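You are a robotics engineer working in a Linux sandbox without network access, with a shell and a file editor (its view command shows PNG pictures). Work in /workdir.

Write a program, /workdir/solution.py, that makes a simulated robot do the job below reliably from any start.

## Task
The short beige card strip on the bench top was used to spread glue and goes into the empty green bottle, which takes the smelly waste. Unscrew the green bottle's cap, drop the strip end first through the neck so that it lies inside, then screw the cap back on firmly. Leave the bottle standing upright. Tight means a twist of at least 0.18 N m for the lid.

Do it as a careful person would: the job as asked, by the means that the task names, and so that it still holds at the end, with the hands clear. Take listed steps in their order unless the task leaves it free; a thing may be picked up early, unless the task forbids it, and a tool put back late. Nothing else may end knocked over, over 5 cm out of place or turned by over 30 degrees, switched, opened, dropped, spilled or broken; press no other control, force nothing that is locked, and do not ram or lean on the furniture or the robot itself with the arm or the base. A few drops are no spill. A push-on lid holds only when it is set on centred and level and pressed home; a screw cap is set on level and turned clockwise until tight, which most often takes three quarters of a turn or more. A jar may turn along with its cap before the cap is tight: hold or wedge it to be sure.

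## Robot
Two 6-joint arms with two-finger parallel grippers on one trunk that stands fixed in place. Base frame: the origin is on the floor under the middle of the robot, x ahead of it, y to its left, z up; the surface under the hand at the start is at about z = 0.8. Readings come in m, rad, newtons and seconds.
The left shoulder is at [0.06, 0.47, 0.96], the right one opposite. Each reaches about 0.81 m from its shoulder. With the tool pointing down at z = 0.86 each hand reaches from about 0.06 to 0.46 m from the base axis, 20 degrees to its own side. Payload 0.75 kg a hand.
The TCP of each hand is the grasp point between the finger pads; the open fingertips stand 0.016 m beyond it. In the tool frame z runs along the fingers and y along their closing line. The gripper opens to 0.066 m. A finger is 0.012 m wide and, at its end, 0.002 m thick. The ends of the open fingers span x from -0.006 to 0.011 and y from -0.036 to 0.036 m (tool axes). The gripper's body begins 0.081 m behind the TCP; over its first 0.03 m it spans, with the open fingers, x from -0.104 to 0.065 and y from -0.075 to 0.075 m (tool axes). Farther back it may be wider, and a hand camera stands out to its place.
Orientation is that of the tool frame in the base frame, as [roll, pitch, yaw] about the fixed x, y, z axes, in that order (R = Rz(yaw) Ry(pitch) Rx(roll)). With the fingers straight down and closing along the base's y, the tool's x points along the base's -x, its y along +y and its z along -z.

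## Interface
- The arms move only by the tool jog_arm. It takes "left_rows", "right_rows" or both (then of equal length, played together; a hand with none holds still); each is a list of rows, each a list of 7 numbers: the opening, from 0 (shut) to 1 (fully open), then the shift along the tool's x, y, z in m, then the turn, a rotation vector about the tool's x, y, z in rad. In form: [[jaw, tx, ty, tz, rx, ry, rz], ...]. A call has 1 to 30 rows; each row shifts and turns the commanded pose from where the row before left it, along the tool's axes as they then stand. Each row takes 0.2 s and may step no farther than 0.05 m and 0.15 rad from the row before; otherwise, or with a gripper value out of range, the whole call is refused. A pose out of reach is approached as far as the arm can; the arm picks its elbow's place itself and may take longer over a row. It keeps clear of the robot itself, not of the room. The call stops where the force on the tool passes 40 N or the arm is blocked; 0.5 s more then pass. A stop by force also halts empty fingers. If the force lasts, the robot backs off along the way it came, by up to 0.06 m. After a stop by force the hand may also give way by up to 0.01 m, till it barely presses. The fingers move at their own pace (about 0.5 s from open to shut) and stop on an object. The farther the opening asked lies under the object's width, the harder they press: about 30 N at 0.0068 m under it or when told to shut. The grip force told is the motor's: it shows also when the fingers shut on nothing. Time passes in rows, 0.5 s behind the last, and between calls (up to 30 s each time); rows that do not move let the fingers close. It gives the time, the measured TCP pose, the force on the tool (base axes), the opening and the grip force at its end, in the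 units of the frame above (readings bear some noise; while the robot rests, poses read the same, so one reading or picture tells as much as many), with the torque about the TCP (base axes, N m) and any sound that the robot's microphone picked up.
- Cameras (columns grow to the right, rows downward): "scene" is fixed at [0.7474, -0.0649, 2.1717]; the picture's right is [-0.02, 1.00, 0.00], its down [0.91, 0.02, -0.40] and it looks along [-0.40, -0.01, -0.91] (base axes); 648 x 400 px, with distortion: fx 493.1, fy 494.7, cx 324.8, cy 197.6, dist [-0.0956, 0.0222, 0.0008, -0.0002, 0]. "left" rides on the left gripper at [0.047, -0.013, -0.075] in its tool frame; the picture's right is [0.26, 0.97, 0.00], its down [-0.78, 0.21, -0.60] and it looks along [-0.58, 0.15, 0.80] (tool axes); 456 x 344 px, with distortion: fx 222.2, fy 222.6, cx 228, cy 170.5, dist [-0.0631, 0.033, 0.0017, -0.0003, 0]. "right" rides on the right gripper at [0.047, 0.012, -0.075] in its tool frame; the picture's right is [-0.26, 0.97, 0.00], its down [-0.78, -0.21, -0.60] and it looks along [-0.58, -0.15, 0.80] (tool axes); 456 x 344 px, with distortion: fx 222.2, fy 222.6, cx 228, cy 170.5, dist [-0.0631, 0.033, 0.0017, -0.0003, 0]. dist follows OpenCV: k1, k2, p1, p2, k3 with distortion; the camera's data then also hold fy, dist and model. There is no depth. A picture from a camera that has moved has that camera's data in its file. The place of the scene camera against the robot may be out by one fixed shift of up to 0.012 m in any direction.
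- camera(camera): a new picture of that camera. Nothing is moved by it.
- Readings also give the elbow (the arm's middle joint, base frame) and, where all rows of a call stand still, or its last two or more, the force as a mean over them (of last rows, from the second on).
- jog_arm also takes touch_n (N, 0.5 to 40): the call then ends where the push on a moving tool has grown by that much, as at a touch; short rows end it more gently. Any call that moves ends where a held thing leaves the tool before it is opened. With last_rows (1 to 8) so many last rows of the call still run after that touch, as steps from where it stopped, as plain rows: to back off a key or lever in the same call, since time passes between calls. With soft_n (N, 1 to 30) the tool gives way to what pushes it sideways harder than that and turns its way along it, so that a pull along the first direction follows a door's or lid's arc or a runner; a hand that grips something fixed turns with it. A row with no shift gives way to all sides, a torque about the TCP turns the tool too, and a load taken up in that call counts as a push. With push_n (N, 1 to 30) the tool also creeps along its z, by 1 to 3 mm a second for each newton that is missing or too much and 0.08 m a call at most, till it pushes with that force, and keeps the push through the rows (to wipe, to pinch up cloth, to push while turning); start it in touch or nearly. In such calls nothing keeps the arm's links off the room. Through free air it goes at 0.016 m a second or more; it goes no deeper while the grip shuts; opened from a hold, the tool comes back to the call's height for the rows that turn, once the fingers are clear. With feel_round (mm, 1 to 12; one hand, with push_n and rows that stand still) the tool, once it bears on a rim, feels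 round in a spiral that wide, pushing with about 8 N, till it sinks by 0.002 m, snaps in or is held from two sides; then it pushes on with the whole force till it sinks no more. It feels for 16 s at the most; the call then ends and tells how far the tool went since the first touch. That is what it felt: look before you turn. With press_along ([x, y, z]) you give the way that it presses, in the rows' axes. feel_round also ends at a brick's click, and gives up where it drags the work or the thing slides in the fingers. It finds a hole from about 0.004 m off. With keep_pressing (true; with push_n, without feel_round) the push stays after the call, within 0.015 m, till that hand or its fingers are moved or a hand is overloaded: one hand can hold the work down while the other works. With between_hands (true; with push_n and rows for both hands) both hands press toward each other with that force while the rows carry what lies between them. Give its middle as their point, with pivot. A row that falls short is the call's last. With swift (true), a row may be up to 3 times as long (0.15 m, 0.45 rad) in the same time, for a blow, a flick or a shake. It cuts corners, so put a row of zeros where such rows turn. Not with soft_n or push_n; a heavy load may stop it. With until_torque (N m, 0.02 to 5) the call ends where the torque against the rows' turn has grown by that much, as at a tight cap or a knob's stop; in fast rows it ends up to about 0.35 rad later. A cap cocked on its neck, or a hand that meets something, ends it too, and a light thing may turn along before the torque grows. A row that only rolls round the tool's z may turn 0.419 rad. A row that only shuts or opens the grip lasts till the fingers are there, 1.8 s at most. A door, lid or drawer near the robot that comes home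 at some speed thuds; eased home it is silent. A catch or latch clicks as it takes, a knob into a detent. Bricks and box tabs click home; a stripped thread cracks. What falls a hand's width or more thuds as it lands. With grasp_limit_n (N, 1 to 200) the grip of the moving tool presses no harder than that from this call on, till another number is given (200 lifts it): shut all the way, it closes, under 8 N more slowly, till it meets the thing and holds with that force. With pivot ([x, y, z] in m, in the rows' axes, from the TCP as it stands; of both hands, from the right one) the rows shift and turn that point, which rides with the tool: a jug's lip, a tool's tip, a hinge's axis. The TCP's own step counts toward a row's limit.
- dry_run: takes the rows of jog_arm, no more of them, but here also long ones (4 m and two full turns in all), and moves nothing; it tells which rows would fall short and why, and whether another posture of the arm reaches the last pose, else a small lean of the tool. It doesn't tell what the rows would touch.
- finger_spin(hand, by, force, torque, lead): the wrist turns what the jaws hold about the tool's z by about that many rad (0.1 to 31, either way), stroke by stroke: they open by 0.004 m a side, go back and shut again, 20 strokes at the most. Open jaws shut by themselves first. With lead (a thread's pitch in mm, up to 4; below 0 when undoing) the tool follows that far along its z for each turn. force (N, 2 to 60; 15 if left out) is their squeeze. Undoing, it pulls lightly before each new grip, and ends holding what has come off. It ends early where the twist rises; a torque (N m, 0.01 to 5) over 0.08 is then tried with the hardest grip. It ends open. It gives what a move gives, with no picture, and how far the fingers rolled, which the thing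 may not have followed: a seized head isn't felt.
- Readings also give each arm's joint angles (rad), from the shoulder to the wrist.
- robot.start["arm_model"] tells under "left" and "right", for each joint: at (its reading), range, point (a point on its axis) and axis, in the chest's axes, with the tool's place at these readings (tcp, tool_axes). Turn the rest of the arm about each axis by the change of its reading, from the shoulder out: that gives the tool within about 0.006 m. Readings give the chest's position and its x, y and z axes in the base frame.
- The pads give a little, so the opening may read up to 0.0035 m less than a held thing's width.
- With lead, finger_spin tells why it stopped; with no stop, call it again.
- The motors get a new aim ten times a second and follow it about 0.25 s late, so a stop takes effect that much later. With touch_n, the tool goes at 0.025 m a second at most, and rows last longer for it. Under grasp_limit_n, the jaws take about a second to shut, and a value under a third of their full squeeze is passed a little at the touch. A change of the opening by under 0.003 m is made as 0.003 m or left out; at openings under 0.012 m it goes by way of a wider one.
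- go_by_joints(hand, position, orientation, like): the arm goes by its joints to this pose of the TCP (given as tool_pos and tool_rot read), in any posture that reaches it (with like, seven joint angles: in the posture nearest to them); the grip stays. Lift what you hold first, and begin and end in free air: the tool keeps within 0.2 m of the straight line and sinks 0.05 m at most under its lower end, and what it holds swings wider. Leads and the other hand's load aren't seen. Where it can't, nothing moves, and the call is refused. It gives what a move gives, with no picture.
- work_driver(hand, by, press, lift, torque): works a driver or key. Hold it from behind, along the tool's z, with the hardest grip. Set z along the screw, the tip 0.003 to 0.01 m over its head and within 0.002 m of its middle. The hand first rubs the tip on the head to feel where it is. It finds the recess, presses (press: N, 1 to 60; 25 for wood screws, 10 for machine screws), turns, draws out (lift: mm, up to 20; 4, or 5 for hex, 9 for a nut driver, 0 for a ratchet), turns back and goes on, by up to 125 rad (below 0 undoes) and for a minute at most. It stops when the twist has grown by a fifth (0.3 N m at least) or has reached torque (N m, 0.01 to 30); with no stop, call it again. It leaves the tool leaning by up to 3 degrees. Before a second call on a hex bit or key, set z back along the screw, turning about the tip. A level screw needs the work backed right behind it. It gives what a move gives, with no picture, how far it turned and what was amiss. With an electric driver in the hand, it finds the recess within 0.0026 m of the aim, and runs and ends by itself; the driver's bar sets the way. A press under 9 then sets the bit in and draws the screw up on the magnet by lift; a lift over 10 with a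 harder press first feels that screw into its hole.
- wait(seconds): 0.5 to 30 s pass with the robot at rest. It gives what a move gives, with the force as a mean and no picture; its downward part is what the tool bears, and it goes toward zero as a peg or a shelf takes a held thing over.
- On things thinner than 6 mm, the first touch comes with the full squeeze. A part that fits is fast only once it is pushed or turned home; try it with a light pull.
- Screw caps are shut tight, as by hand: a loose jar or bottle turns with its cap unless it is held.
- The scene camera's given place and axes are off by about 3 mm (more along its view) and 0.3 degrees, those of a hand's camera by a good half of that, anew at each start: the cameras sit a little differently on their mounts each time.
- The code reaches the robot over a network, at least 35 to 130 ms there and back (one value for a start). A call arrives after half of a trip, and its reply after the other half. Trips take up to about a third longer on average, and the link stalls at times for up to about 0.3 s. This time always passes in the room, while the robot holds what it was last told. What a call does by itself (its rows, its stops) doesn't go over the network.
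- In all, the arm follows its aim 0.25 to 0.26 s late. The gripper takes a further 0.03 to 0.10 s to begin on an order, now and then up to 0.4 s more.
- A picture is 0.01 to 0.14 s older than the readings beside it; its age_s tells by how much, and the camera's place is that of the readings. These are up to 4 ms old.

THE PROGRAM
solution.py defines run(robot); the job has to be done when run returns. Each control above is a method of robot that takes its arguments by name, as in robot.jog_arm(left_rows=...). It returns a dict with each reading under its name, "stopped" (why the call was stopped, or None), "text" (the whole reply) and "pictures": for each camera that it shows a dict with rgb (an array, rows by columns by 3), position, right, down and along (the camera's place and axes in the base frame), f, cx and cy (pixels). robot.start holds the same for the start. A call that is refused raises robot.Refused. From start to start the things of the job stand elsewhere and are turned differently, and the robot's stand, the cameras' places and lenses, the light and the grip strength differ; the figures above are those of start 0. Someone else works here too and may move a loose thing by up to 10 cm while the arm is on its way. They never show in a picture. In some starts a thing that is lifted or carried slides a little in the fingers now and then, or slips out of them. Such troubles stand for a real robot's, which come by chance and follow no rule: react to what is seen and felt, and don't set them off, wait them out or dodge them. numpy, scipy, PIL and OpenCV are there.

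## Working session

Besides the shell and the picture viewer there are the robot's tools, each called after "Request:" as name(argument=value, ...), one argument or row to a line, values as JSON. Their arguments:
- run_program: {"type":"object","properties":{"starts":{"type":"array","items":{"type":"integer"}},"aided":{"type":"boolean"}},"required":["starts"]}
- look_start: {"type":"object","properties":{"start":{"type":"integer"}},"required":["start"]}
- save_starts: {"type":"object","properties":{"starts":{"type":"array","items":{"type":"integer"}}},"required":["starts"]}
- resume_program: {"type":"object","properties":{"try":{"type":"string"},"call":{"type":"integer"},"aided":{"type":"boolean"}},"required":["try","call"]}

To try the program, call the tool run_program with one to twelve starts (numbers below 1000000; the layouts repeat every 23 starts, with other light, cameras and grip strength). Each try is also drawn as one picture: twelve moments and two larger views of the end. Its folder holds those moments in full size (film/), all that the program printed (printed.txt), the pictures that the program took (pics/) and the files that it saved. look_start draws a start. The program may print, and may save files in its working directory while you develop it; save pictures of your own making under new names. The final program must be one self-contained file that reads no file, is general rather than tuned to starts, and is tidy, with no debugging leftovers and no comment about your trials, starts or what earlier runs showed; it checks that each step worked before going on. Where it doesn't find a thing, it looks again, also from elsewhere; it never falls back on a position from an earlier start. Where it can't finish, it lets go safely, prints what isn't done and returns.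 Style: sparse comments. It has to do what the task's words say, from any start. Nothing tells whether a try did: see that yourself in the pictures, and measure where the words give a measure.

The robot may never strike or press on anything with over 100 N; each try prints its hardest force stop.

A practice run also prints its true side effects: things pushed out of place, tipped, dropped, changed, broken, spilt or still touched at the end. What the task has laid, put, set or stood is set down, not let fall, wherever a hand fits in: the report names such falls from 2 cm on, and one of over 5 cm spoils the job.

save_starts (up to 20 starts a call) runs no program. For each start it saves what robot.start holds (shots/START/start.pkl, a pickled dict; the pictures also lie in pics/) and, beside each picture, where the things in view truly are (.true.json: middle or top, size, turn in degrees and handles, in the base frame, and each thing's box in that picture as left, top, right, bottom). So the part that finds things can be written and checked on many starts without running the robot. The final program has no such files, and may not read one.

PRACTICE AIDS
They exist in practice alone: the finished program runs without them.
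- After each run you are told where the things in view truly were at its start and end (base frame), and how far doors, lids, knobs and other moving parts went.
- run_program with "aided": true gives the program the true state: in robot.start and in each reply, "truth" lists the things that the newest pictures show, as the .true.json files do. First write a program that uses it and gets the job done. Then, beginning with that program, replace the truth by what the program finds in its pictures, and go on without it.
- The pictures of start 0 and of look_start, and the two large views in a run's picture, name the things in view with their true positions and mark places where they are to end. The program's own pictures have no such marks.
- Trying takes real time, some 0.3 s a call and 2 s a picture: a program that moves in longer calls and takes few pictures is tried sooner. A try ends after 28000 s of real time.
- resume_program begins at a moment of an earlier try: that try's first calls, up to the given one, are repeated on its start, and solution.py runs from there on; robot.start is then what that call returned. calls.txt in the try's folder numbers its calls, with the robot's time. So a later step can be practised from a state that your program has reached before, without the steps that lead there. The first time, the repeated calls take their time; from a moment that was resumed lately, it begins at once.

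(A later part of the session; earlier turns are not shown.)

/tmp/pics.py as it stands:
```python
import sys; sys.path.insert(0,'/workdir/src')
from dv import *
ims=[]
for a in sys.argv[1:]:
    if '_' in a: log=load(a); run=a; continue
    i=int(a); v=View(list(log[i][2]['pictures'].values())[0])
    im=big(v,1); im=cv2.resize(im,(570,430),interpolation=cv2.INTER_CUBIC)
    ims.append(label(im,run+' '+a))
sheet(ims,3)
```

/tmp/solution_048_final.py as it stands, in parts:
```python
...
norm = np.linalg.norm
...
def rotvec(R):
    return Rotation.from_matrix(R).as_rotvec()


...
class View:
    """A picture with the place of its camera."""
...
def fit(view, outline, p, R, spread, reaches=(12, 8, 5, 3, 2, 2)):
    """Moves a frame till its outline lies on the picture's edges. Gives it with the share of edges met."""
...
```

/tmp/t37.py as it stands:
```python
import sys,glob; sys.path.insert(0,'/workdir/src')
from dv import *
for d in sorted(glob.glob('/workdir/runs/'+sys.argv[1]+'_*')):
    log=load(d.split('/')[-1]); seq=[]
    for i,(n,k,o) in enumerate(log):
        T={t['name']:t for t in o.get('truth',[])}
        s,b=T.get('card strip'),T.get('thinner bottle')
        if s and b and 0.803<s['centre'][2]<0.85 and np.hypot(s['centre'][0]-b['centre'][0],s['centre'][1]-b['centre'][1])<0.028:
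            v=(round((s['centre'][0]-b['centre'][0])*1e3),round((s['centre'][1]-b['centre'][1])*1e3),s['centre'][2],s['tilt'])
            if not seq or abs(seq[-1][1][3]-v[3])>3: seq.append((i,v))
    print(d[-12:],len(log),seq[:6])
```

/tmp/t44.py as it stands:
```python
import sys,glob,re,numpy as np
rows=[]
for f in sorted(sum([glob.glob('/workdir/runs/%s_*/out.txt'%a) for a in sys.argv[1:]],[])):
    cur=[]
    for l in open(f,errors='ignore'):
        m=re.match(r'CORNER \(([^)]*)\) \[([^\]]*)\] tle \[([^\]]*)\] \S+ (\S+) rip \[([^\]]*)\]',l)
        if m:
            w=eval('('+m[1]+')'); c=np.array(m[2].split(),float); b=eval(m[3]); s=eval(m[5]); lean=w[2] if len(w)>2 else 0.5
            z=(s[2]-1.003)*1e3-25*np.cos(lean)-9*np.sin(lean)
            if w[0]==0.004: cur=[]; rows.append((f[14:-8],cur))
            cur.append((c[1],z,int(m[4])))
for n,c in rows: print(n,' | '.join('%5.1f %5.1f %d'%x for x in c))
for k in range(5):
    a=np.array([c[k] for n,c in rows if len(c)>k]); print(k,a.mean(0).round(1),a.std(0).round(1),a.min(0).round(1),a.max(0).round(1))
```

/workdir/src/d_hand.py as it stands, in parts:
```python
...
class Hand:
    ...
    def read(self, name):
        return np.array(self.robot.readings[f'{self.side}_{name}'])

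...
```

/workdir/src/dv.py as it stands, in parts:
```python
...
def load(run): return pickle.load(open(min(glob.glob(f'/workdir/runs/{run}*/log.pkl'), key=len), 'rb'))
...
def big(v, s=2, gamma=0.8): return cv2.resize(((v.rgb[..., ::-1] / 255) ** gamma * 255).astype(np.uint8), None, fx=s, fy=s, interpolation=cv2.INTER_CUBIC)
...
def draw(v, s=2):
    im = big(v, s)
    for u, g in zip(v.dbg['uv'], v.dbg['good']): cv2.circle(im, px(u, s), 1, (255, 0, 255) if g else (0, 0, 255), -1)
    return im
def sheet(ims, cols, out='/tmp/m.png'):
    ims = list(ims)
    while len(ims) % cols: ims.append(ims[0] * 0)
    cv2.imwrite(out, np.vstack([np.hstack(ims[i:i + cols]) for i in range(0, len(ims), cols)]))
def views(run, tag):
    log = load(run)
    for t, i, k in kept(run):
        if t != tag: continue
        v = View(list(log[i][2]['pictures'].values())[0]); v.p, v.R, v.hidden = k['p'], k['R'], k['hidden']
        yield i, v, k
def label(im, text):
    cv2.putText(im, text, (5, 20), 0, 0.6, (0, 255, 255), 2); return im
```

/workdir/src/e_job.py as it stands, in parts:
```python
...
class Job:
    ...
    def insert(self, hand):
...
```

```bash
cd /workdir; python3 /tmp/t37.py 057; sed -n '/===== put_back 0/,/===== put_back 2/p' runs/057_start146/out.txt | cut -c1-200 | head -70
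```

```text
057_start139 219 [(127, (0, 0, 0.811, 14))]
057_start140 234 [(113, (16, 13, 0.829, 90))]
057_start141 169 []
057_start142 164 [(88, (0, 0, 0.811, 167))]
057_start143 265 [(168, (0, 0, 0.811, 166))]
057_start144 218 [(128, (-1, -1, 0.811, 166))]
057_start145 210 [(113, (0, 0, 0.81, 167))]
057_start146 239 [(98, (0, 0, 0.811, 14)), (164, (6, 17, 0.816, 8))]
057_start147 204 [(112, (0, 0, 0.811, 166))]
057_start148 170 [(94, (0, 0, 0.811, 166))]
057_start149 269 [(146, (-20, -10, 0.829, 90))]
057_start159 212 [(117, (0, 0, 0.811, 14))]
===== put_back 0
  room [0.03 0.03 0.03 0.03]
  l t311 [0.2693 0.4488 1.1319] err [-0.7 -1.2  1.9] [-0.3 -0.5 -0. ] F [9.9 0.3 6. ] gap 0.066 q [-0.1 -0.5  1.8 -0.   1.9 -0.1]
  r grip 0 0.0545 31.7 [0.3035 0.0846 0.8944]
  #161 pic right tle [0.3, 0.08, 0.902] 138 0 rip [0.3, 0.08, 0.812] -66 15 lid [0.3, 0.081, 0.999] 143 0
held bottle [-2.1  1.   4.5] [-0.3  0.1 -0. ] 0.76 0.67 7
  r t316 [0.3034 0.0842 0.9127] err [-0.1 -0.5  4.3] [ 0.5 -0.2  0. ] F [  4.9  12.5 -10.3] gap 0.0545 q [ 1.2  0.6  1.9  0.  -0.8 -0. ]
  r t317 [0.3036 0.0846 0.9097] err [ 0.1 -0.1  1.3] [-0.1  0.1  0.1] F [ -5.9 -13.1   5.5] gap 0.0545 q [ 1.2  0.6  1.9  0.  -0.8 -0. ]
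  r t320 [0.3549 0.1564 0.9102] err [-0.6 -0.5  1.7] [ 0.4 -0.   0.1] F [ -7.5 -17.2   5.2] gap 0.0519 q [ 1.2  0.8  1.4  0.  -0.6 -0. ]
  #165 pic right tle [0.345, 0.141, 0.904] 137 12 rip [0.351, 0.158, 0.816] -69 8 lid [0.338, 0.122, 0.999] 141 12
held bottle [ 4.9  3.2 -7.1] [  0.8 -11.3   0.1] 0.88 0.22 5
  r t324 [0.3526 0.1457 0.9104] err [ 0.8 -1.  -2.1] [-0.4 -0.1 -0.2] F [-1.3  1.2 -8.3] gap 0.0509 q [ 1.2  0.7  1.4  0.1 -0.3 -0.2]
  r t325 [0.3524 0.1469 0.91  ] err [0.6 0.2 2.6] [ 0.3  0.1 -0.1] F [ -6.9 -13.8   6.2] gap 0.0509 q [ 1.2  0.7  1.4  0.1 -0.3 -0.1]
  nudge [-0.     -0.     -0.0025] [0.3528 0.1476 0.9102] [-5.  -9.5  7.2]
  nudge [-0.     -0.     -0.0025] [0.353  0.148  0.9102] [ -6.3 -14.    8. ]
  nudge [0.     0.     0.0078] [0.3531 0.148  0.9102] [-3.1 -7.7  1.3]
  #171 pic right tle [0.34, 0.128, 0.904] 135 11 rip [0.35, 0.142, 0.815] -71 10 lid [0.331, 0.113, 0.999] 140 11
held bottle [-51.    2.2  12.2] [-0.6 15.   0. ] 0.74 0.3 1
STAND True [22.8 -9.6  0.1] tle [0.34, 0.128, 0.904] 135 11 rip [0.35, 0.142, 0.815] -71 10 lid [0.331, 0.113, 0.999] 140 11
  r t333 [0.3558 0.1583 0.9134] err [-1.   0.4  8.1] [-0.3 -0.3  0.3] F [ -6.4 -12.6   9.2] gap 0.0509 q [ 1.2  0.9  1.4  0.  -0.9 -0. ]
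  r t334 [0.3572 0.1584 0.9128] err [0.5 0.6 7.5] [ 1.1 -0.3 -0. ] F [ -6.1 -12.3  12.2] gap 0.0509 q [ 1.2  0.9  1.4  0.  -0.9 -0. ]
  r t336 [0.3581 0.1607 0.9126] err [ 1.3  2.9 12.3] [ 1.3 -0.5  0. ] F [ -6.3 -11.   16.3] gap 0.0509 q [ 1.2  0.9  1.4  0.  -0.9 -0. ]
  nudge [-0.     -0.     -0.0025] [0.3582 0.1607 0.9125] [-6.8 -9.6 16.9]
  nudge [0.    0.    0.012] [0.3579 0.1597 0.9119] [4.2 9.7 4.1]
  #177 pic right tle [0.347, 0.143, 0.895] 138 38 rip [0.371, 0.192, 0.824] -70 27 lid [0.321, 0.089, 0.972] 142 38
held bottle [-53.7   2.1  13. ] [-0.7 16.4  0. ] 0.6 0.6 3
STAND True [ 0.9 -0.5  0. ] tle [0.347, 0.143, 0.895] 138 38 rip [0.371, 0.192, 0.824] -70 27 lid [0.321, 0.089, 0.972] 142 38
  r grip 0.066 0.0659 0.1 [0.3578 0.1593 0.9122]
Setback in put_back: the bottle slid in the fingers
===== put_back 1
  r grip 0.066 0.0659 0.0 [0.3578 0.1593 0.9121]
  r t347 [0.3168 0.0755 0.8931] err [ -2.6  -2.4 -19. ] [ 0.4 -0.3  0.4] F [  5.3  12.1 -11.5] gap 0.0659 q [ 1.2  0.8  1.8  0.  -1.2 -0. ]
  room [0.022 0.005 0.008 0.025]
SOUND heard: thud
  r t352 [ 0.168  -0.2519  1.5766] err [-5.9 -9.9  2.9] [ 1.1 -0.5 -0.1] F [ 0.   1.3 -6.5] gap 0.0659 q [ 1.2 -0.3  1.5  0.  -1.2 -0. ]
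  r t358 [ 0.3368 -0.4445  1.1749] err [-0.7 -1.4 -0.7] [-0.5  0.3 -0.2] F [ -9.1   0.9 -11.9] gap 0.0659 q [ 0.1 -0.3  1.5 -0.   1.8  0.1]
  r t360 [ 0.2685 -0.4494  1.1297] err [-1.5  0.6 -0.3] [ 0.2 -0.5 -0.2] F [8.5 2.1 9.1] gap 0.0659 q [ 0.1 -0.5  1.8 -0.   1.8  0.1]
  #184 pic scene tle [0.333, -0.025, 0.829] -169 90 lid [0.352, -0.12, 0.829] -169 90
scene bottle [0.315 0.035 0.8  ] 0.95
  r grip 0.066 0.0659 0.0 [ 0.2684 -0.4494  1.1295]
  room [0.03 0.03 0.03 0.03]
  r t366 [ 0.2101 -0.1815  1.0387] err [ 3.2 -2.2 -1.3] [-0.4  0.3 -0.1] F [1.5 1.1 6.8] gap 0.0659 q [ 1.1 -0.2  1.8 -0.   1.3 -0. ]
  #187 pic right tle [0.333, -0.025, 0.829] -169 90 lid [0.352, -0.12, 0.829] -169 90
right level innov [ 0.  -0.2  0.8] [-0.  -0.1  0.1] chi 1 [-0.6  0.2  0.   0.2  2.2  0.7] [ 6.6 -1.   2.5]
bottle [0.1777 0.0156 0.8   ] 0.0 [0.3163 0.0433 0.8   ] [0.3164 0.0432 1.003 ] [ 0.  0. -0.] [0.   0.09] 276
Setback in put_back: the bottle is not where it was
===== put_back 2
```

```bash
cd /workdir; for s in 141 149 143; do echo "## $s"; grep -B9 -A3 "held thing left" runs/057_start$s/out.txt | cut -c1-190 | head -16; done
```

```text
## 141
  #72 pic right tle [0.315, 0.098, 0.901] -169 0 rip [0.311, 0.103, 1.037] 136 88 lid [0.367, 0.341, 0.808] 28 0
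bottle [0.3273 0.0938 0.8   ] 0.37 [0.3189 0.098  0.8004] [0.3186 0.0968 1.0034] [ 0.3 -0.1  0. ] [0.73 0.73] 60
MOUTH [-1.6 -3.6  1.4]
  r t143 [0.2963 0.0986 1.051 ] err [0.5 1.3 1.9] [ 0.1  0.1 -0.1] F [-0.7 -2.1  3.4] gap 0.0175 q [ 1.4  0.5  1.2 -1.   0.9 -2.4]
  r t144 [0.2967 0.0965 1.0507] err [ 0.9 -0.8  1.6] [ 0.1 -0.1 -0.2] F [ 4.  24.9  2.6] gap 0.0175 q [ 1.4  0.5  1.2 -1.   0.9 -2.4]
  r t146 [0.2956 0.0972 1.0465] err [-0.2 -0.1 -2.7] [-0.4  0.1  0.3] F [-1.7 -0.1  3.7] gap 0.0175 q [ 1.4  0.5  1.2 -1.   0.9 -2.4]
  r t148 [0.2973 0.0984 1.0432] err [1.5 1.1 3. ] [ 0.1 -0.5  0.2] F [0.8 8.4 7.3] gap 0.0175 q [ 1.4  0.5  1.2 -1.   0.9 -2.4]
CORNER (0.004, -0.004) [ 3.4 -0.8  2.1] tle [0.316, 0.098, 0.902] -169 1 rip [0.314, 0.104, 1.022] 133 87 lid [0.367, 0.341, 0.808] 28 0
SOUND heard: thud, thud, thud
STOP stopped in row 10 (right hand): the held thing left the tool; the commanded pose is now the measured one
  r t151 [0.2923 0.1004 1.0343] err [ 1.5 -1.  -2.8] [ 0.   0.3 -0.7] F [0.9 8.2 2.1] gap 0.0 q [ 1.4  0.5  1.2 -1.   0.9 -2.4]
Setback in drop_strip: stopped in row 10 (right hand): the held thing left the tool; the commanded pose is now the measured one
===== drop_strip 1
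  r grip 0.066 0.066 0.1 [0.2922 0.1003 1.0342]
  r t155 [0.2784 0.0809 1.1043] err [-1.3 -3.7 10.1] [ 1.3 -0.   0.1] F [  1.8  -2.8 -10.1] gap 0.066 q [ 1.4  0.4  1.2 -0.9  1.  -2.5]
## 149
  r t214 [0.3254 0.1188 1.0477] err [0.2 0.  0.6] [-0.3  0.2  0.1] F [0.3 4.4 6.1] gap 0.0176 q [ 1.4  0.6  1.  -0.8  1.  -2.6]
  r t217 [0.3267 0.1194 1.0394] err [1.6 0.7 1.3] [ 0.4 -0.2 -0. ] F [0.5 3.3 6.2] gap 0.0176 q [ 1.4  0.6  1.1 -0.8  0.9 -2.5]
CORNER (0.004, -0.004) [ 3.3 -2.6  1.8] tle [0.333, 0.116, 0.901] 175 0 rip [0.33, 0.122, 1.023] 138 89 lid [0.363, 0.335, 0.808] 4 0
  r t219 [0.3219 0.1225 1.0364] err [ 1.7 -0.5  1.3] [ 0.1 -0.4 -0.4] F [ -2.2 -18.9  -1.6] gap 0.0176 q [ 1.4  0.6  1.1 -0.9  1.  -2.5]
CORNER (0.0105, -0.007) [ 8.6 -5.5  0.9] tle [0.332, 0.116, 0.902] 175 0 rip [0.326, 0.125, 1.021] 140 90 lid [0.363, 0.335, 0.808] 4 0
  #106 pic right tle [0.332, 0.116, 0.902] 175 0 rip [0.326, 0.125, 1.021] 140 90 lid [0.363, 0.335, 0.808] 4 0
held strip [-0.9  2.  -3.6] [-1.6 11.1  0.2] 0.99 0.99 13
TIP moved [0.7 1.  0.8]
SOUND heard: thud
STOP stopped in row 12 (right hand): the held thing left the tool; the commanded pose is now the measured one
  r t224 [0.3236 0.1178 1.0321] err [-2.   0.4 -2.5] [-2.8 -2.6 -0.1] F [ -3.2 -18.1  -5.8] gap 0.0 q [ 1.3  0.5  1.1 -0.7  0.8 -2.5]
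Setback in drop_strip: stopped in row 12 (right hand): the held thing left the tool; the commanded pose is now the measured one
===== drop_strip 1
  r grip 0.066 0.066 0.1 [0.3238 0.1178 1.0329]
  r t228 [0.3091 0.1012 1.1025] err [-1.8 -1.3  9.7] [ 0.7 -0.   0.4] F [ 1.  -0.1 -8.3] gap 0.066 q [ 1.3  0.4  1.1 -0.6  1.  -2.6]
## 143
  r t180 [0.3636 0.0041 0.8284] err [-0.7  0.  -1.2] [-0.1 -0.   0.2] F [14.4 18.2 -6.7] gap 0.0397 q [ 0.9  0.7  1.3  0.4  0.9 -1.1]
  r t182 [0.3631 0.0037 0.8216] err [-1.2 -0.4  0.9] [-0.2  0.2  0.3] F [-1.7 -2.6  4.6] gap 0.0397 q [ 0.9  0.7  1.3  0.4  0.8 -1.1]
  nudge [-0.     -0.     -0.0025] [0.3636 0.0043 0.8205] [1.3 2.  5.5]
  nudge [-0.     -0.     -0.0025] [0.3639 0.0046 0.8188] [1.7 1.3 7.6]
  nudge [-0.     -0.     -0.0025] [0.3641 0.0048 0.8188] [-0.7 -2.7 11.4]
  nudge [-0.     -0.     -0.0025] [0.3643 0.0048 0.8187] [-2.8 -4.  13.7]
  nudge [0.    0.    0.008] [0.3639 0.0047 0.8188] [ 0.5 -1.1  3.8]
  r grip 0 0.0175 7.4 [0.3652 0.0041 0.8186]
  r t194 [0.3637 0.0023 0.8378] err [-1.5 -1.9 -0.8] [-0.8  0.2  0.1] F [-0.4 -1.6 -9.8] gap 0.0175 q [ 0.9  0.7  1.3  0.4  0.9 -1.1]
STOP stopped in row 9 (right hand): the held thing left the tool; the commanded pose is now the measured one
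  r t197 [0.3633 0.0015 0.9184] err [-0.4 -0.8  0.6] [ 0.2 -0.5 -0. ] F [ 9.1 12.2  2.8] gap 0.0 q [ 0.9  0.6  1.2  0.3  1.1 -1. ]
  r t199 [0.3635 0.002  0.9203] err [-0.2 -0.3  2.4] [-0.   0.1  0.2] F [-10.5 -12.9  -4. ] gap 0.0 q [ 0.9  0.6  1.2  0.3  1.1 -1. ]
  r grip 0.066 0.0659 0.0 [0.3636 0.0024 0.9212]
--
  r t226 [ 0.3665 -0.0218  0.8283] err [-1.5 -0.7 -1.3] [-0.4  0.3  0. ] F [-12.3 -15.2   3.1] gap 0.0398 q [ 0.8  0.7  1.4  0.6  1.  -1.6]
  r t227 [ 0.3675 -0.0203  0.8294] err [-0.5  0.7 -0.3] [ 0.  -0.1  0.2] F [ 0.3 -0.4 -7.1] gap 0.0398 q [ 0.8  0.7  1.4  0.6  1.  -1.6]
```

```bash
cd /workdir; python3 - <<'E'
import glob,re,numpy as np
n=0
for f in sorted(glob.glob('runs/0[345]*/out.txt')):
    L=open(f,errors='ignore').read().split('\n'); last=''
    if any('--- live' in l for l in L): L=L[[i for i,l in enumerate(L) if '--- live' in l][0]:]
    for i,l in enumerate(L):
        if ' pic ' in l: last=l
        if l.startswith('STAND'): n+=1
        m=re.match(r'held bottle \[([^\]]*)\] \[([^\]]*)\] (.*)',l)
        if m:
            a,b=np.array(m[1].split(),float),np.array(m[2].split(),float)
            if np.linalg.norm(a)>8 or abs(b[1])>3: print(f[5:-8],a,b,m[3],'|',last.strip()[:62])
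print(n)
E
grep -n "held strip\|pic right" runs/057_start141/out.txt | sed -n '/held strip/,$p' | head -8 | cut -c1-150; grep -B22 "^MOUTH" runs/057_start141/out.txt | cut -c1-150 | grep -v level
```

```text
035_start28 [59.1  1.  15.2] [  0.7 -18.3   0. ] 0.82 0.81 18 | #28 pic left tle [0.296, 0.161, 0.902] -93 0 rip [0.359, 0.108
035_start28 [49.   0.7 12.9] [  0.6 -15.4   0. ] 0.88 0.87 16 | #37 pic left tle [0.235, 0.239, 0.903] -94 18 rip [0.359, 0.10
035_start44 [70.7  1.  17.3] [  0.2 -21.3   0. ] 0.9 0.78 2 | #26 pic left tle [0.297, 0.072, 0.902] 67 1 rip [0.459, 0.11, 
035_start44 [63.3  0.6 15.9] [  0.2 -19.4   0. ] 0.8 0.76 17 | #226 pic left tle [0.284, 0.089, 0.902] 61 0 lid [0.285, 0.089
035_start44 [53.1  0.2 12.8] [  0.  -16.4  -0. ] 0.9 0.9 6 | #230 pic left tle [0.452, 0.208, 0.911] 87 1 lid [0.453, 0.208
035_start44 [63.3  0.3 16. ] [  0.2 -19.4   0. ] 0.91 0.83 5 | #250 pic left tle [0.508, 0.121, 0.905] 85 19 lid [0.492, 0.14
035_start44 [50.8  0.5 12.5] [  0.2 -15.7   0. ] 0.9 0.78 4 | #258 pic left tle [0.424, 0.181, 0.903] 85 8 lid [0.434, 0.19,
035_start44 [54.5  0.4 12.8] [ -0.5 -16.8  -0.1] 0.86 0.8 7 | #287 pic left tle [0.454, 0.207, 0.902] 92 1 lid [0.456, 0.208
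035_start44 [57.9  0.7 14.2] [ -0.4 -17.9  -0.1] 0.88 0.8 5 | #305 pic left tle [0.448, 0.21, 0.904] 92 1 lid [0.449, 0.21, 
035_start44 [58.1  0.6 13.8] [ -0.1 -17.7  -0. ] 0.86 0.86 15 | #330 pic left tle [0.366, 0.281, 0.902] 81 0 lid [0.366, 0.282
035_start44 [63.9  1.4 15.4] [  0.2 -19.5   0. ] 0.88 0.87 16 | #342 pic left tle [0.533, 0.16, 0.918] 78 18 lid [0.507, 0.176
035_start44 [62.3  1.2 14.5] [  0.2 -19.    0. ] 0.89 0.82 5 | #358 pic left tle [0.526, 0.167, 0.91] 79 14 lid [0.505, 0.179
035_start44 [-12.   -0.7   2. ] [-0.9  3.5  0. ] 0.86 0.79 15 | #366 pic left tle [0.441, 0.217, 0.907] 79 4 lid [0.446, 0.214
036_start6 [  4.6  -4.7 -10. ] [-1.6 -6.  -0.1] 0.87 0.32 5 | #25 pic right tle [0.248, 0.135, 0.903] -179 7 rip [0.447, -0.
036_start6 [  3.2  -4.7 -10.3] [-1.6 -5.4 -0.1] 0.87 0.87 5 | #33 pic right tle [0.244, 0.131, 0.901] -178 0 rip [0.447, -0.
037_start24 [  0.7   0.7 -10.2] [ 0.1 -0.9  0. ] 0.75 0.77 13 | #24 pic right tle [0.316, 0.147, 0.912] -159 2 rip [0.48, -0.0
037_start24 [  0.6   0.3 -10.2] [ 0.1 -0.8  0. ] 0.76 0.76 12 | #31 pic right tle [0.315, 0.146, 0.902] -159 0 rip [0.48, -0.0
037_start24 [-4.7 -8.  -5.7] [-0.1  0.   0. ] 0.84 0.82 9 | #225 pic right tle [0.297, 0.109, 0.902] -158 0 rip [0.296, 0.
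037_start24 [-5.  -7.9 -5.3] [-0.1  0.1  0. ] 0.83 0.77 1 | #229 pic right tle [0.468, 0.106, 0.915] -171 0 rip [0.468, 0.
037_start24 [-5.4 -8.  -5.4] [-0.1  0.3  0. ] 0.72 0.72 7 | #235 pic right tle [0.469, 0.106, 0.902] -171 0 rip [0.469, 0.
039_start100 [ 7.1  3.2 -4.6] [  0.8 -12.5   0. ] 0.87 0.39 5 | #25 pic right tle [0.294, 0.062, 0.906] 144 12 rip [0.47, 0.10
039_start100 [ 6.   3.2 -5.2] [  0.6 -12.1   0.1] 0.96 0.78 2 | #33 pic right tle [0.291, 0.053, 0.901] 143 0 rip [0.47, 0.105
040_start106 [ 2.8 -0.3  2.6] [ 0.7 -3.2 -0. ] 0.84 0.34 13 | #272 pic right tle [0.464, 0.053, 0.917] 141 4 rip [0.467, 0.0
040_start106 [ 2.7 -0.3  2.6] [ 0.7 -3.3 -0.1] 0.83 0.8 12 | #280 pic right tle [0.463, 0.052, 0.902] 141 0 rip [0.463, 0.0
040_start107 [-6.9  4.1  0. ] [ 0.4  1.6 -0.1] 0.77 0.77 10 | #184 pic right tle [0.341, 0.21, 0.915] 58 1 rip [0.34, 0.208,
040_start107 [-7.   4.3  0. ] [ 0.4  1.7 -0.1] 0.74 0.74 9 | #191 pic right tle [0.34, 0.212, 0.902] 59 1 rip [0.339, 0.212
040_start114 [-3.4 -0.2 -7.4] [-0.5  1.1  0.1] 0.72 0.72 8 | #25 pic right tle [0.318, 0.132, 0.902] -47 2 rip [0.37, 0.045
040_start114 [-3.6  0.  -7.5] [-0.5  1.3 -0. ] 0.72 0.72 8 | #31 pic right tle [0.314, 0.134, 0.902] -46 1 rip [0.37, 0.045
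040_start114 [  5.1   1.3 -12.2] [-0.3 -2.5 -0. ] 0.7 0.48 4 | #195 pic right tle [0.466, 0.124, 0.903] -58 4 rip [0.469, 0.1
040_start114 [  6.5   1.1 -15.1] [-0.6 -3.6 -0. ] 0.78 0.78 7 | #203 pic right tle [0.465, 0.123, 0.902] -58 1 rip [0.467, 0.1
040_start117 [-9.6 -1.7 -2. ] [0.2 1.6 0. ] 0.8 0.8 10 | #207 pic right tle [0.298, 0.16, 0.902] -44 1 lid [0.299, 0.16
040_start117 [-9.7 -1.1 -2.2] [0.3 1.6 0. ] 0.79 0.78 11 | #211 pic right tle [0.385, 0.193, 0.915] -49 1 lid [0.386, 0.1
040_start117 [-9.7 -1.5 -2.4] [0.3 1.6 0. ] 0.8 0.8 12 | #218 pic right tle [0.387, 0.195, 0.902] -49 1 lid [0.388, 0.1
044_start121 [ 7.5  2.6 -8.2] [-0.1 -8.6 -0. ] 0.79 0.45 8 | #24 pic right tle [0.243, 0.137, 0.904] -179 9 rip [0.447, -0.
044_start121 [ 6.5  2.3 -8.1] [-0.2 -8.1 -0. ] 0.83 0.83 3 | #32 pic right tle [0.24, 0.132, 0.902] -179 1 rip [0.447, -0.0
044_start123 [ 22.2  -3.  -12. ] [ -0.8 -16.8  -0.1] 0.8 0.19 3 | #27 pic right tle [0.299, 0.075, 0.903] 142 17 rip [0.47, 0.10
044_start123 [ 21.9  -3.1 -12.4] [ -1.  -16.7  -0.2] 0.9 0.9 4 | #34 pic right tle [0.289, 0.06, 0.902] 142 0 rip [0.47, 0.105,
048_start130 [-1.8 -1.2  8.2] [ 0.4  0.4 -0. ] 0.78 0.78 6 | #209 pic right tle [0.344, 0.209, 0.902] 53 0 lid [0.343, 0.20
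057_start139 [-6.5 -4.5  1.9] [-0.5  0.8  0. ] 0.83 0.82 11 | #201 pic right tle [0.355, 0.119, 0.902] -165 1 rip [0.355, 0.
057_start139 [-6.6 -5.1  1.8] [-0.5  1.  -0. ] 0.77 0.76 8 | #205 pic right tle [0.466, 0.104, 0.915] -174 1 rip [0.467, 0.
057_start139 [-6.8 -4.6  1.6] [-0.5  1.2 -0. ] 0.74 0.74 7 | #212 pic right tle [0.468, 0.106, 0.902] -174 0 rip [0.468, 0.
057_start144 [1.9 3.4 7.4] [ 0.2  0.9 -0. ] 0.69 0.69 9 | #201 pic right tle [0.258, 0.142, 0.902] 176 1 rip [0.257, 0.1
057_start144 [2.3 3.4 7.4] [0.2 0.7 0.1] 0.78 0.72 6 | #205 pic right tle [0.297, 0.041, 0.914] 169 1 rip [0.297, 0.0
057_start144 [2.1 3.4 7.3] [0.2 0.7 0.1] 0.74 0.74 10 | #212 pic right tle [0.3, 0.042, 0.902] 169 0 rip [0.3, 0.041, 
057_start146 [ 4.9  3.2 -7.1] [  0.8 -11.3   0.1] 0.88 0.22 5 | #165 pic right tle [0.345, 0.141, 0.904] 137 12 rip [0.351, 0.
057_start146 [-51.    2.2  12.2] [-0.6 15.   0. ] 0.74 0.3 1 | #171 pic right tle [0.34, 0.128, 0.904] 135 11 rip [0.35, 0.14
057_start146 [-53.7   2.1  13. ] [-0.7 16.4  0. ] 0.6 0.6 3 | #177 pic right tle [0.347, 0.143, 0.895] 138 38 rip [0.371, 0.
157
109:held strip [-3.3  2.2 -1.5] [ 0.4  7.9 -0.1] 1.0 0.99 23
111:  #70 pic right tle [0.315, 0.098, 0.901] -169 0 rip [0.268, 0.05, 1.038] 137 88 lid [0.367, 0.341, 0.808] 28 0
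114:  #72 pic right tle [0.315, 0.098, 0.901] -169 0 rip [0.311, 0.103, 1.037] 136 88 lid [0.367, 0.341, 0.808] 28 0
155:  #93 pic right tle [0.315, 0.098, 0.901] -169 0 lid [0.367, 0.341, 0.808] 28 0
160:  #95 pic right tle [0.315, 0.098, 0.901] -169 0 rip [0.186, 0.19, 0.001] -137 0 lid [0.367, 0.341, 0.808] 28 0
165:  #97 pic right tle [0.315, 0.098, 0.901] -169 0 lid [0.367, 0.341, 0.808] 28 0
208:  #112 pic right tle [0.315, 0.098, 0.901] -169 0 rip [0.186, 0.19, 0.001] -137 0 lid [0.367, 0.341, 0.808] 28 0
213:  #114 pic right tle [0.315, 0.098, 0.901] -169 0 lid [0.367, 0.341, 0.808] 28 0
  nudge [-0.     -0.     -0.0025] [ 0.2972 -0.0123  0.8182] [2.3 2.1 5.6]
  nudge [-0.     -0.     -0.0025] [ 0.2972 -0.0119  0.8178] [ 1.6  0.  10.3]
  nudge [-0.     -0.     -0.0025] [ 0.2974 -0.0115  0.818 ] [-1.8 -4.2 13.6]
  nudge [-0.     -0.     -0.0025] [ 0.2976 -0.011   0.818 ] [-0.9 -4.7 16.2]
  nudge [0.     0.     0.0074] [ 0.2976 -0.0113  0.8179] [-2.4 -4.7  2.9]
  r grip 0 0.0173 7.9 [ 0.2947 -0.0103  0.8177]
  r t125 [ 0.2947 -0.0117  0.8374] err [ 0.1 -1.4 -0.4] [-0.3 -0.1  0.3] F [-1.8 -2.6 -9.9] gap 0.0173 q [ 1.1  0.5  1.8  0.2  0.4 -0.3]
  r t127 [ 0.2961 -0.0128  0.9177] err [ 1.4 -1.   0.3] [-0.1 -0.3 -0.2] F [ -0.4  -2.9 -10. ] gap 0.0173 q [ 1.1  0.3  1.7  0.1  0.6 -0.2]
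  room [0.03 0.03 0.03 0.03]
  r t133 [0.2242 0.0079 1.0741] err [ 2.1 -0.7  2. ] [ 0.3  0.1 -0.3] F [ 2.2 15.8  0.5] gap 0.0175 q [ 1.5  0.1  1.8 -1.3  0.9 -2.1]
  #66 pic right tle [0.315, 0.098, 0.901] -169 0 rip [0.241, 0.018, 1.055] 153 95 lid [0.367, 0.341, 0.808] 28 0
bottle [0.3398 0.114  0.8   ] 0.49 [0.3176 0.0962 0.8028] [0.3171 0.0967 1.0058] [-0.1 -0.1  0. ] [0.35 0.9 ] 125
  r t137 [0.2299 0.0814 1.0552] err [-1.1  0.2 -3. ] [-0.2  0.3  0. ] F [ -1.6 -20.   -3.9] gap 0.0175 q [ 1.5  0.4  1.5 -1.2  0.9 -2.1]
  #68 pic right tle [0.315, 0.098, 0.901] -169 0 rip [0.247, 0.092, 1.035] 152 95 lid [0.367, 0.341, 0.808] 28 0
held strip [-3.3  2.2 -1.5] [ 0.4  7.9 -0.1] 1.0 0.99 23
  r t140 [0.2514 0.0432 1.06  ] err [-0.4  0.9  3.1] [ 0.5 -0.1  0.3] F [ 2.9 19.8  0.4] gap 0.0175 q [ 1.5  0.3  1.5 -1.   0.9 -2.3]
  #70 pic right tle [0.315, 0.098, 0.901] -169 0 rip [0.268, 0.05, 1.038] 137 88 lid [0.367, 0.341, 0.808] 28 0
bottle [0.34   0.1098 0.8   ] 0.44 [0.3176 0.0966 0.804 ] [0.3165 0.0967 1.007 ] [-0.  -0.3 -0. ] [0.33 0.91] 113
  r t142 [0.2942 0.096  1.0595] err [-0.6 -1.2 -4.5] [-0.4  0.1 -0. ] F [ -4.9 -22.9  -5.5] gap 0.0175 q [ 1.4  0.5  1.2 -0.9  1.  -2.5]
  #72 pic right tle [0.315, 0.098, 0.901] -169 0 rip [0.311, 0.103, 1.037] 136 88 lid [0.367, 0.341, 0.808] 28 0
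bottle [0.3273 0.0938 0.8   ] 0.37 [0.3189 0.098  0.8004] [0.3186 0.0968 1.0034] [ 0.3 -0.1  0. ] [0.73 0.73] 60
MOUTH [-1.6 -3.6  1.4]
```

```bash
cd /workdir; python3 /tmp/pics.py 057_start146 161 165 171 177
```

```text
(no output)
```

View /tmp/m.png

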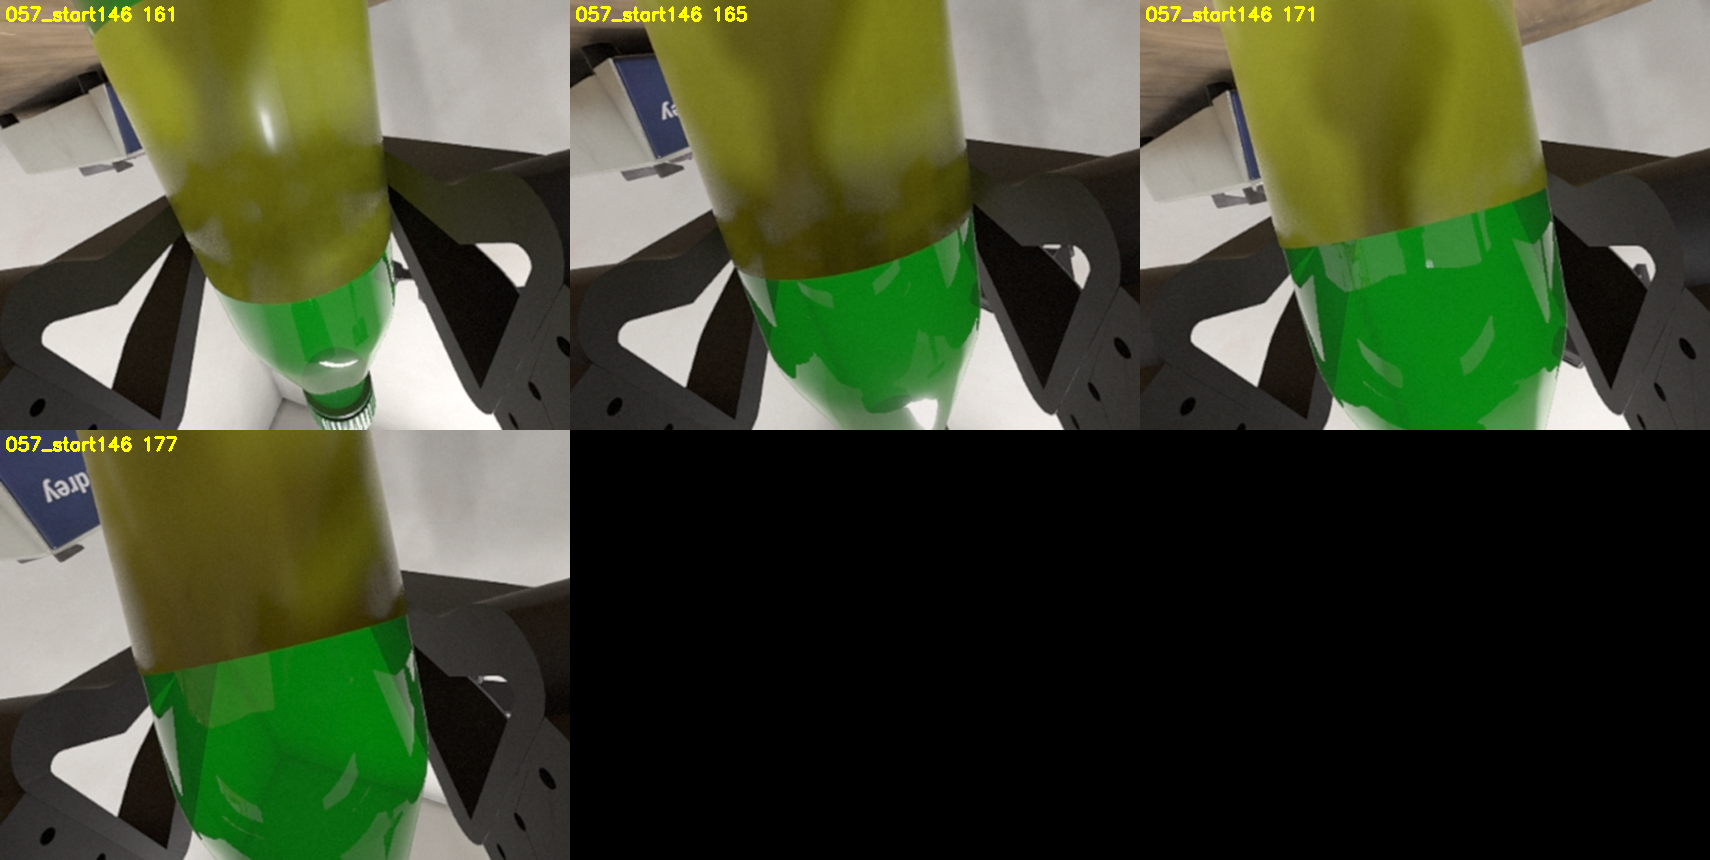

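```bash
cd /workdir; cat > /tmp/t47.py <<'E'
import sys; sys.path.insert(0,'/workdir/src')
from dv import *
from e_job import *
ims=[]
for i,v,k in views('057_start146','load'):
    if k['name']!='bottle' or i<160: continue
    p,R=k['pose']; out=partial(bottle_outline,capped=True)
    res=[]
    for j,(o,A) in enumerate(k['seats']):
        f=fit(v,out,p+R@o,R@A,[0.02,0.004,0.01,0.03,0.2],(24,14,8,4,2,2))
        o0,A0=k['seats'][0]
        res.append((round(f[2],2),j,(A0.T@(R.T@(f[0]-p)-o0)*1e3).round(0),np.degrees(rotvec((R@A0).T@f[1])).round(0),len(v.dbg['uv']),v.dbg['good'].sum(),draw(v,1)))
    res.sort(key=lambda r:-r[0])
    print(i); [print('  ',r[:-1]) for r in res[:6]]
    ims+=[label(r[-1],'%d %.2f %d'%(i,r[0],r[3][1])) for r in res[:3]]
sheet(ims[3:],3)
E
python3 /tmp/t47.py
```

```text
161
   (np.float64(0.76), 6, array([-2.,  1.,  5.]), array([-0.,  0.,  0.]), 116, np.int64(88))
   (np.float64(0.76), 8, array([-2.,  1.,  5.]), array([-0.,  0.,  0.]), 116, np.int64(88))
   (np.float64(0.75), 3, array([-2.,  1.,  5.]), array([-0.,  0.,  0.]), 116, np.int64(87))
   (np.float64(0.75), 13, array([-2.,  1.,  5.]), array([-0.,  0.,  0.]), 116, np.int64(87))
   (np.float64(0.75), 25, array([-2.,  1.,  4.]), array([-0.,  0., -0.]), 115, np.int64(86))
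   (np.float64(0.75), 33, array([-2.,  1.,  5.]), array([-0.,  0.,  0.]), 115, np.int64(86))
165
   (np.float64(0.88), 11, array([ 5.,  3., -7.]), array([  1., -11.,   0.]), 51, np.int64(45))
   (np.float64(0.88), 13, array([ 5.,  3., -7.]), array([  1., -11.,   0.]), 51, np.int64(45))
   (np.float64(0.88), 16, array([ 5.,  3., -7.]), array([  1., -11.,   0.]), 51, np.int64(45))
   (np.float64(0.88), 26, array([ 5.,  3., -7.]), array([  1., -11.,   0.]), 51, np.int64(45))
   (np.float64(0.86), 3, array([ 5.,  3., -7.]), array([  1., -11.,   0.]), 51, np.int64(44))
   (np.float64(0.72), 10, array([ 2.,  3., -3.]), array([  1., -10.,   0.]), 54, np.int64(39))
171
   (np.float64(0.74), 24, array([-51.,   2.,  12.]), array([-1., 15.,  0.]), 19, np.int64(14))
   (np.float64(0.68), 18, array([15.,  2., -9.]), array([  0., -19.,   0.]), 40, np.int64(27))
   (np.float64(0.68), 28, array([15.,  2., -9.]), array([  0., -19.,   0.]), 40, np.int64(27))
   (np.float64(0.6), 22, array([-52.,   2.,   9.]), array([-1., 15.,  0.]), 20, np.int64(12))
   (np.float64(0.57), 29, array([-55.,   2.,   6.]), array([-1., 16.,  0.]), 23, np.int64(13))
   (np.float64(0.54), 16, array([ 13.,   1., -10.]), array([ -0., -17.,   0.]), 41, np.int64(22))
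177
   (np.float64(0.58), 22, array([-54.,   2.,  10.]), array([-1., 16.,  0.]), 19, np.int64(11))
   (np.float64(0.55), 29, array([-57.,   2.,   2.]), array([-1., 17.,  0.]), 20, np.int64(11))
   (np.float64(0.5), 24, array([-55.,   2.,  13.]), array([-1., 17.,  0.]), 22, np.int64(11))
   (np.float64(0.47), 28, array([19.,  0., -7.]), array([ -1., -21.,  -0.]), 38, np.int64(18))
   (np.float64(0.36), 18, array([16.,  2., -9.]), array([  0., -19.,   0.]), 42, np.int64(15))
   (np.float64(0.32), 26, array([ -7.,   1., -14.]), array([-1., -8., -0.]), 38, np.int64(12))
```

View /tmp/m.png

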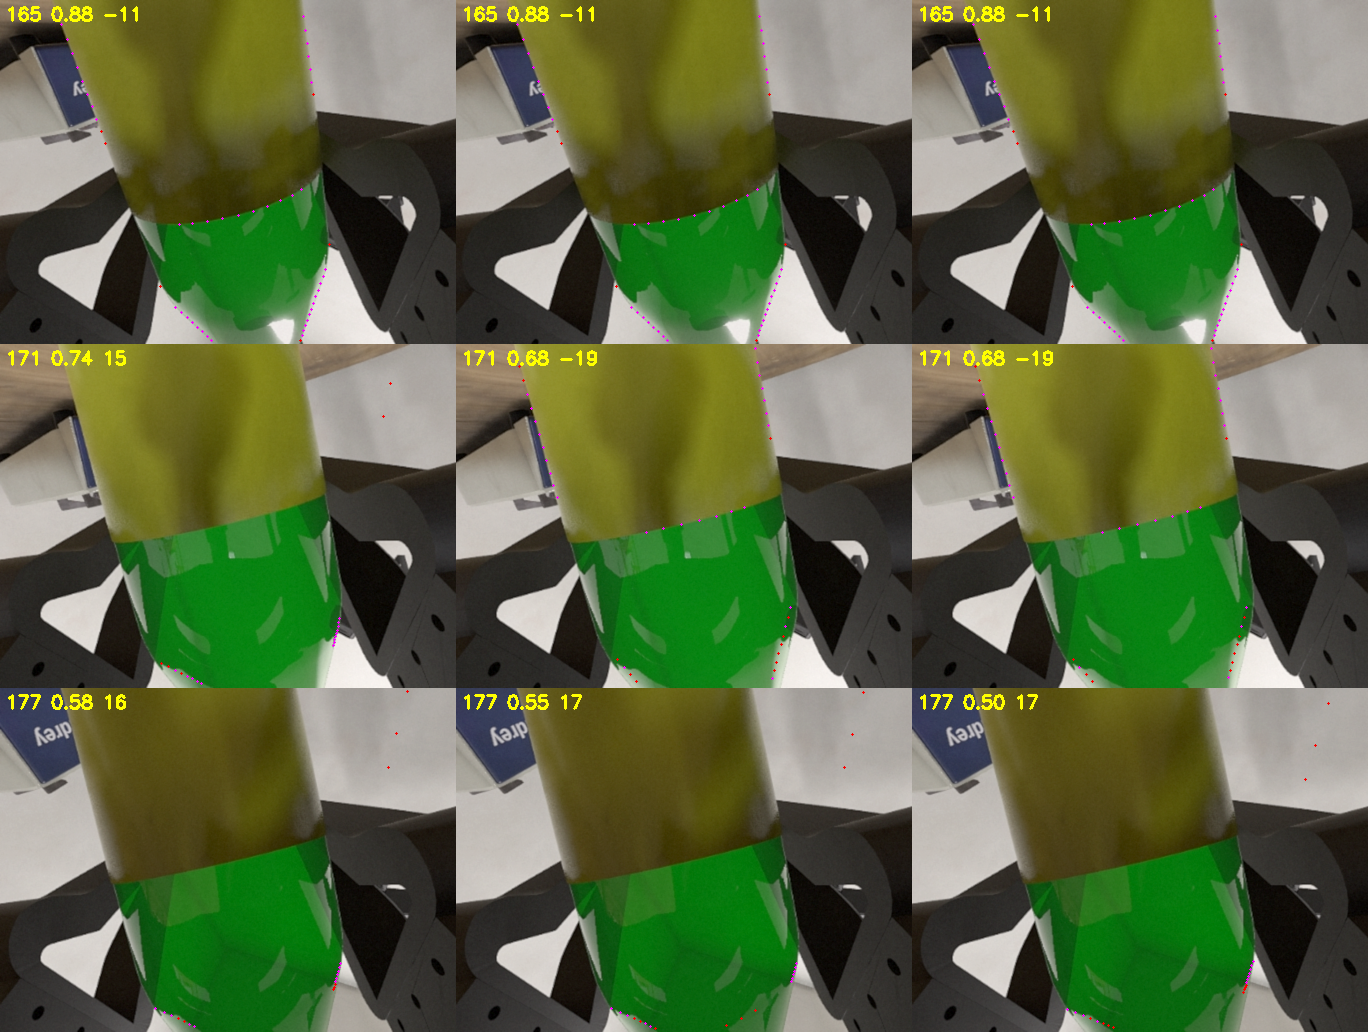

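```bash
cd /workdir; python3 /tmp/t44.py 057; grep -n "^plan" runs/057_start141/out.txt; python3 - <<'E'
import sys; sys.path.insert(0,'/workdir/src')
from dv import *
from e_job import *
ims=[]
log=load('057_start141')
for i in (68,70,72):
    v=View(log[i][2]['pictures']['right']); ims.append(label(big(v,1.5),str(i)))
    print([t for t in log[i][2]['truth'] if t['name']=='card strip'])
sheet(ims,3)
E
```

```text
057_start139  -4.7  -3.3 0 |  -6.2  -4.3 1 |  -7.2  -8.4 1 | -15.0 -16.0 1
057_start140  -6.5  -6.3 0 |  -3.3  -2.3 1 | -13.1 -12.4 1 | -14.6 -14.0 1
057_start141  -0.8  -7.3 1
057_start142  -3.8  -7.3 0 |  -5.2  -8.3 1 |  -7.1 -11.4 1 | -19.9 -24.0 0
057_start143  -3.3  -2.3 0 |  -6.9  -6.3 1 | -10.9 -11.4 1 | -15.4 -17.0 1
057_start144  -2.8  -3.3 0 |  -5.3  -6.3 0 | -10.9  -9.4 1 | -15.1 -14.0 0
057_start145  -4.3  -8.3 1 |  -6.1  -9.3 0 |  -6.5 -10.4 0 | -17.5 -22.0 0
057_start146  -4.8  -3.3 0 |  -6.3  -5.3 1 |  -9.1  -7.4 1 | -14.0 -13.0 1
057_start147  -1.7  -4.3 0 |  -5.9  -8.3 0 |  -9.4 -11.4 2 | -17.1 -19.0 1
057_start148  -5.7  -8.3 0 |  -5.8  -8.3 2 |  -7.7 -10.4 1 | -15.7 -18.0 0
057_start149  -2.6  -6.3 0 |  -5.5  -8.3 0
057_start149  -3.5  -3.3 0 |  -6.2  -6.3 1 |  -9.2  -8.4 1 | -14.5 -14.0 0
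057_start159  -3.6  -1.3 0 |  -9.0  -6.3 1 |  -7.3  -5.4 1 | -15.3 -13.0 0
0 [-3.7 -4.9  0.2] [1.5 2.3 0.4] [-6.5 -8.3  0. ] [-0.8 -1.3  1. ]
1 [-6.  -6.6  0.8] [1.2 1.9 0.6] [-9.  -9.3  0. ] [-3.3 -2.3  2. ]
2 [-8.9 -9.7  1. ] [2.  2.  0.4] [-13.1 -12.4   0. ] [-6.5 -5.4  2. ]
3 [-15.8 -16.7   0.5] [1.6 3.5 0.5] [-19.9 -24.    0. ] [-14. -13.   1.]
10:plan 0.2 ('right', array([0.46, 0.89, 0.  ]), np.float64(0.15), 0.52) [0.319 0.098 0.8  ] [0.319 0.098 0.8  ]
76:plan 0.5 ('right', array([0.47, 0.89, 0.  ]), np.float64(0.15), 0.52) [0.316 0.095 0.8  ] [0.316 0.095 0.8  ]
204:plan 0.0 None [0.326 0.102 0.8  ] [0.326 0.102 0.8  ]
[{'name': 'card strip', 'centre': [0.247, 0.092, 1.035], 'size': [0.05, 0.018, 0.002], 'yaw': 152.0, 'tilt': 95, 'foot_top_z': [1.009, 1.062]}]
[{'name': 'card strip', 'centre': [0.268, 0.05, 1.038], 'size': [0.05, 0.018, 0.002], 'yaw': 137.0, 'tilt': 88, 'foot_top_z': [1.012, 1.064]}]
[{'name': 'card strip', 'centre': [0.311, 0.103, 1.037], 'size': [0.05, 0.018, 0.002], 'yaw': 136.0, 'tilt': 88, 'foot_top_z': [1.011, 1.063]}]/tmp/t44.py:14: RuntimeWarning: Mean of empty slice.
  a=np.array([c[k] for n,c in rows if len(c)>k]); print(k,a.mean(0).round(1),a.std(0).round(1),a.min(0).round(1),a.max(0).round(1))
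numpy/_core/_methods.py:144: RuntimeWarning: invalid value encountered in scalar divide
  ret = ret.dtype.type(ret / rcount)
numpy/_core/_methods.py:222: RuntimeWarning: Degrees of freedom <= 0 for slice
  ret = _var(a, axis=axis, dtype=dtype, out=out, ddof=ddof,
numpy/_core/_methods.py:180: RuntimeWarning: invalid value encountered in divide
  arrmean = um.true_divide(arrmean, div, out=arrmean,
numpy/_core/_methods.py:214: RuntimeWarning: invalid value encountered in scalar divide
  ret = ret.dtype.type(ret / rcount)
Traceback (most recent call last):
  File "/tmp/t44.py", line 14, in <module>
    a=np.array([c[k] for n,c in rows if len(c)>k]); print(k,a.mean(0).round(1),a.std(0).round(1),a.min(0).round(1),a.max(0).round(1))
                                                                                                 ~~~~~^^^
ValueError: zero-size array to reduction operation minimum which has no identity
```

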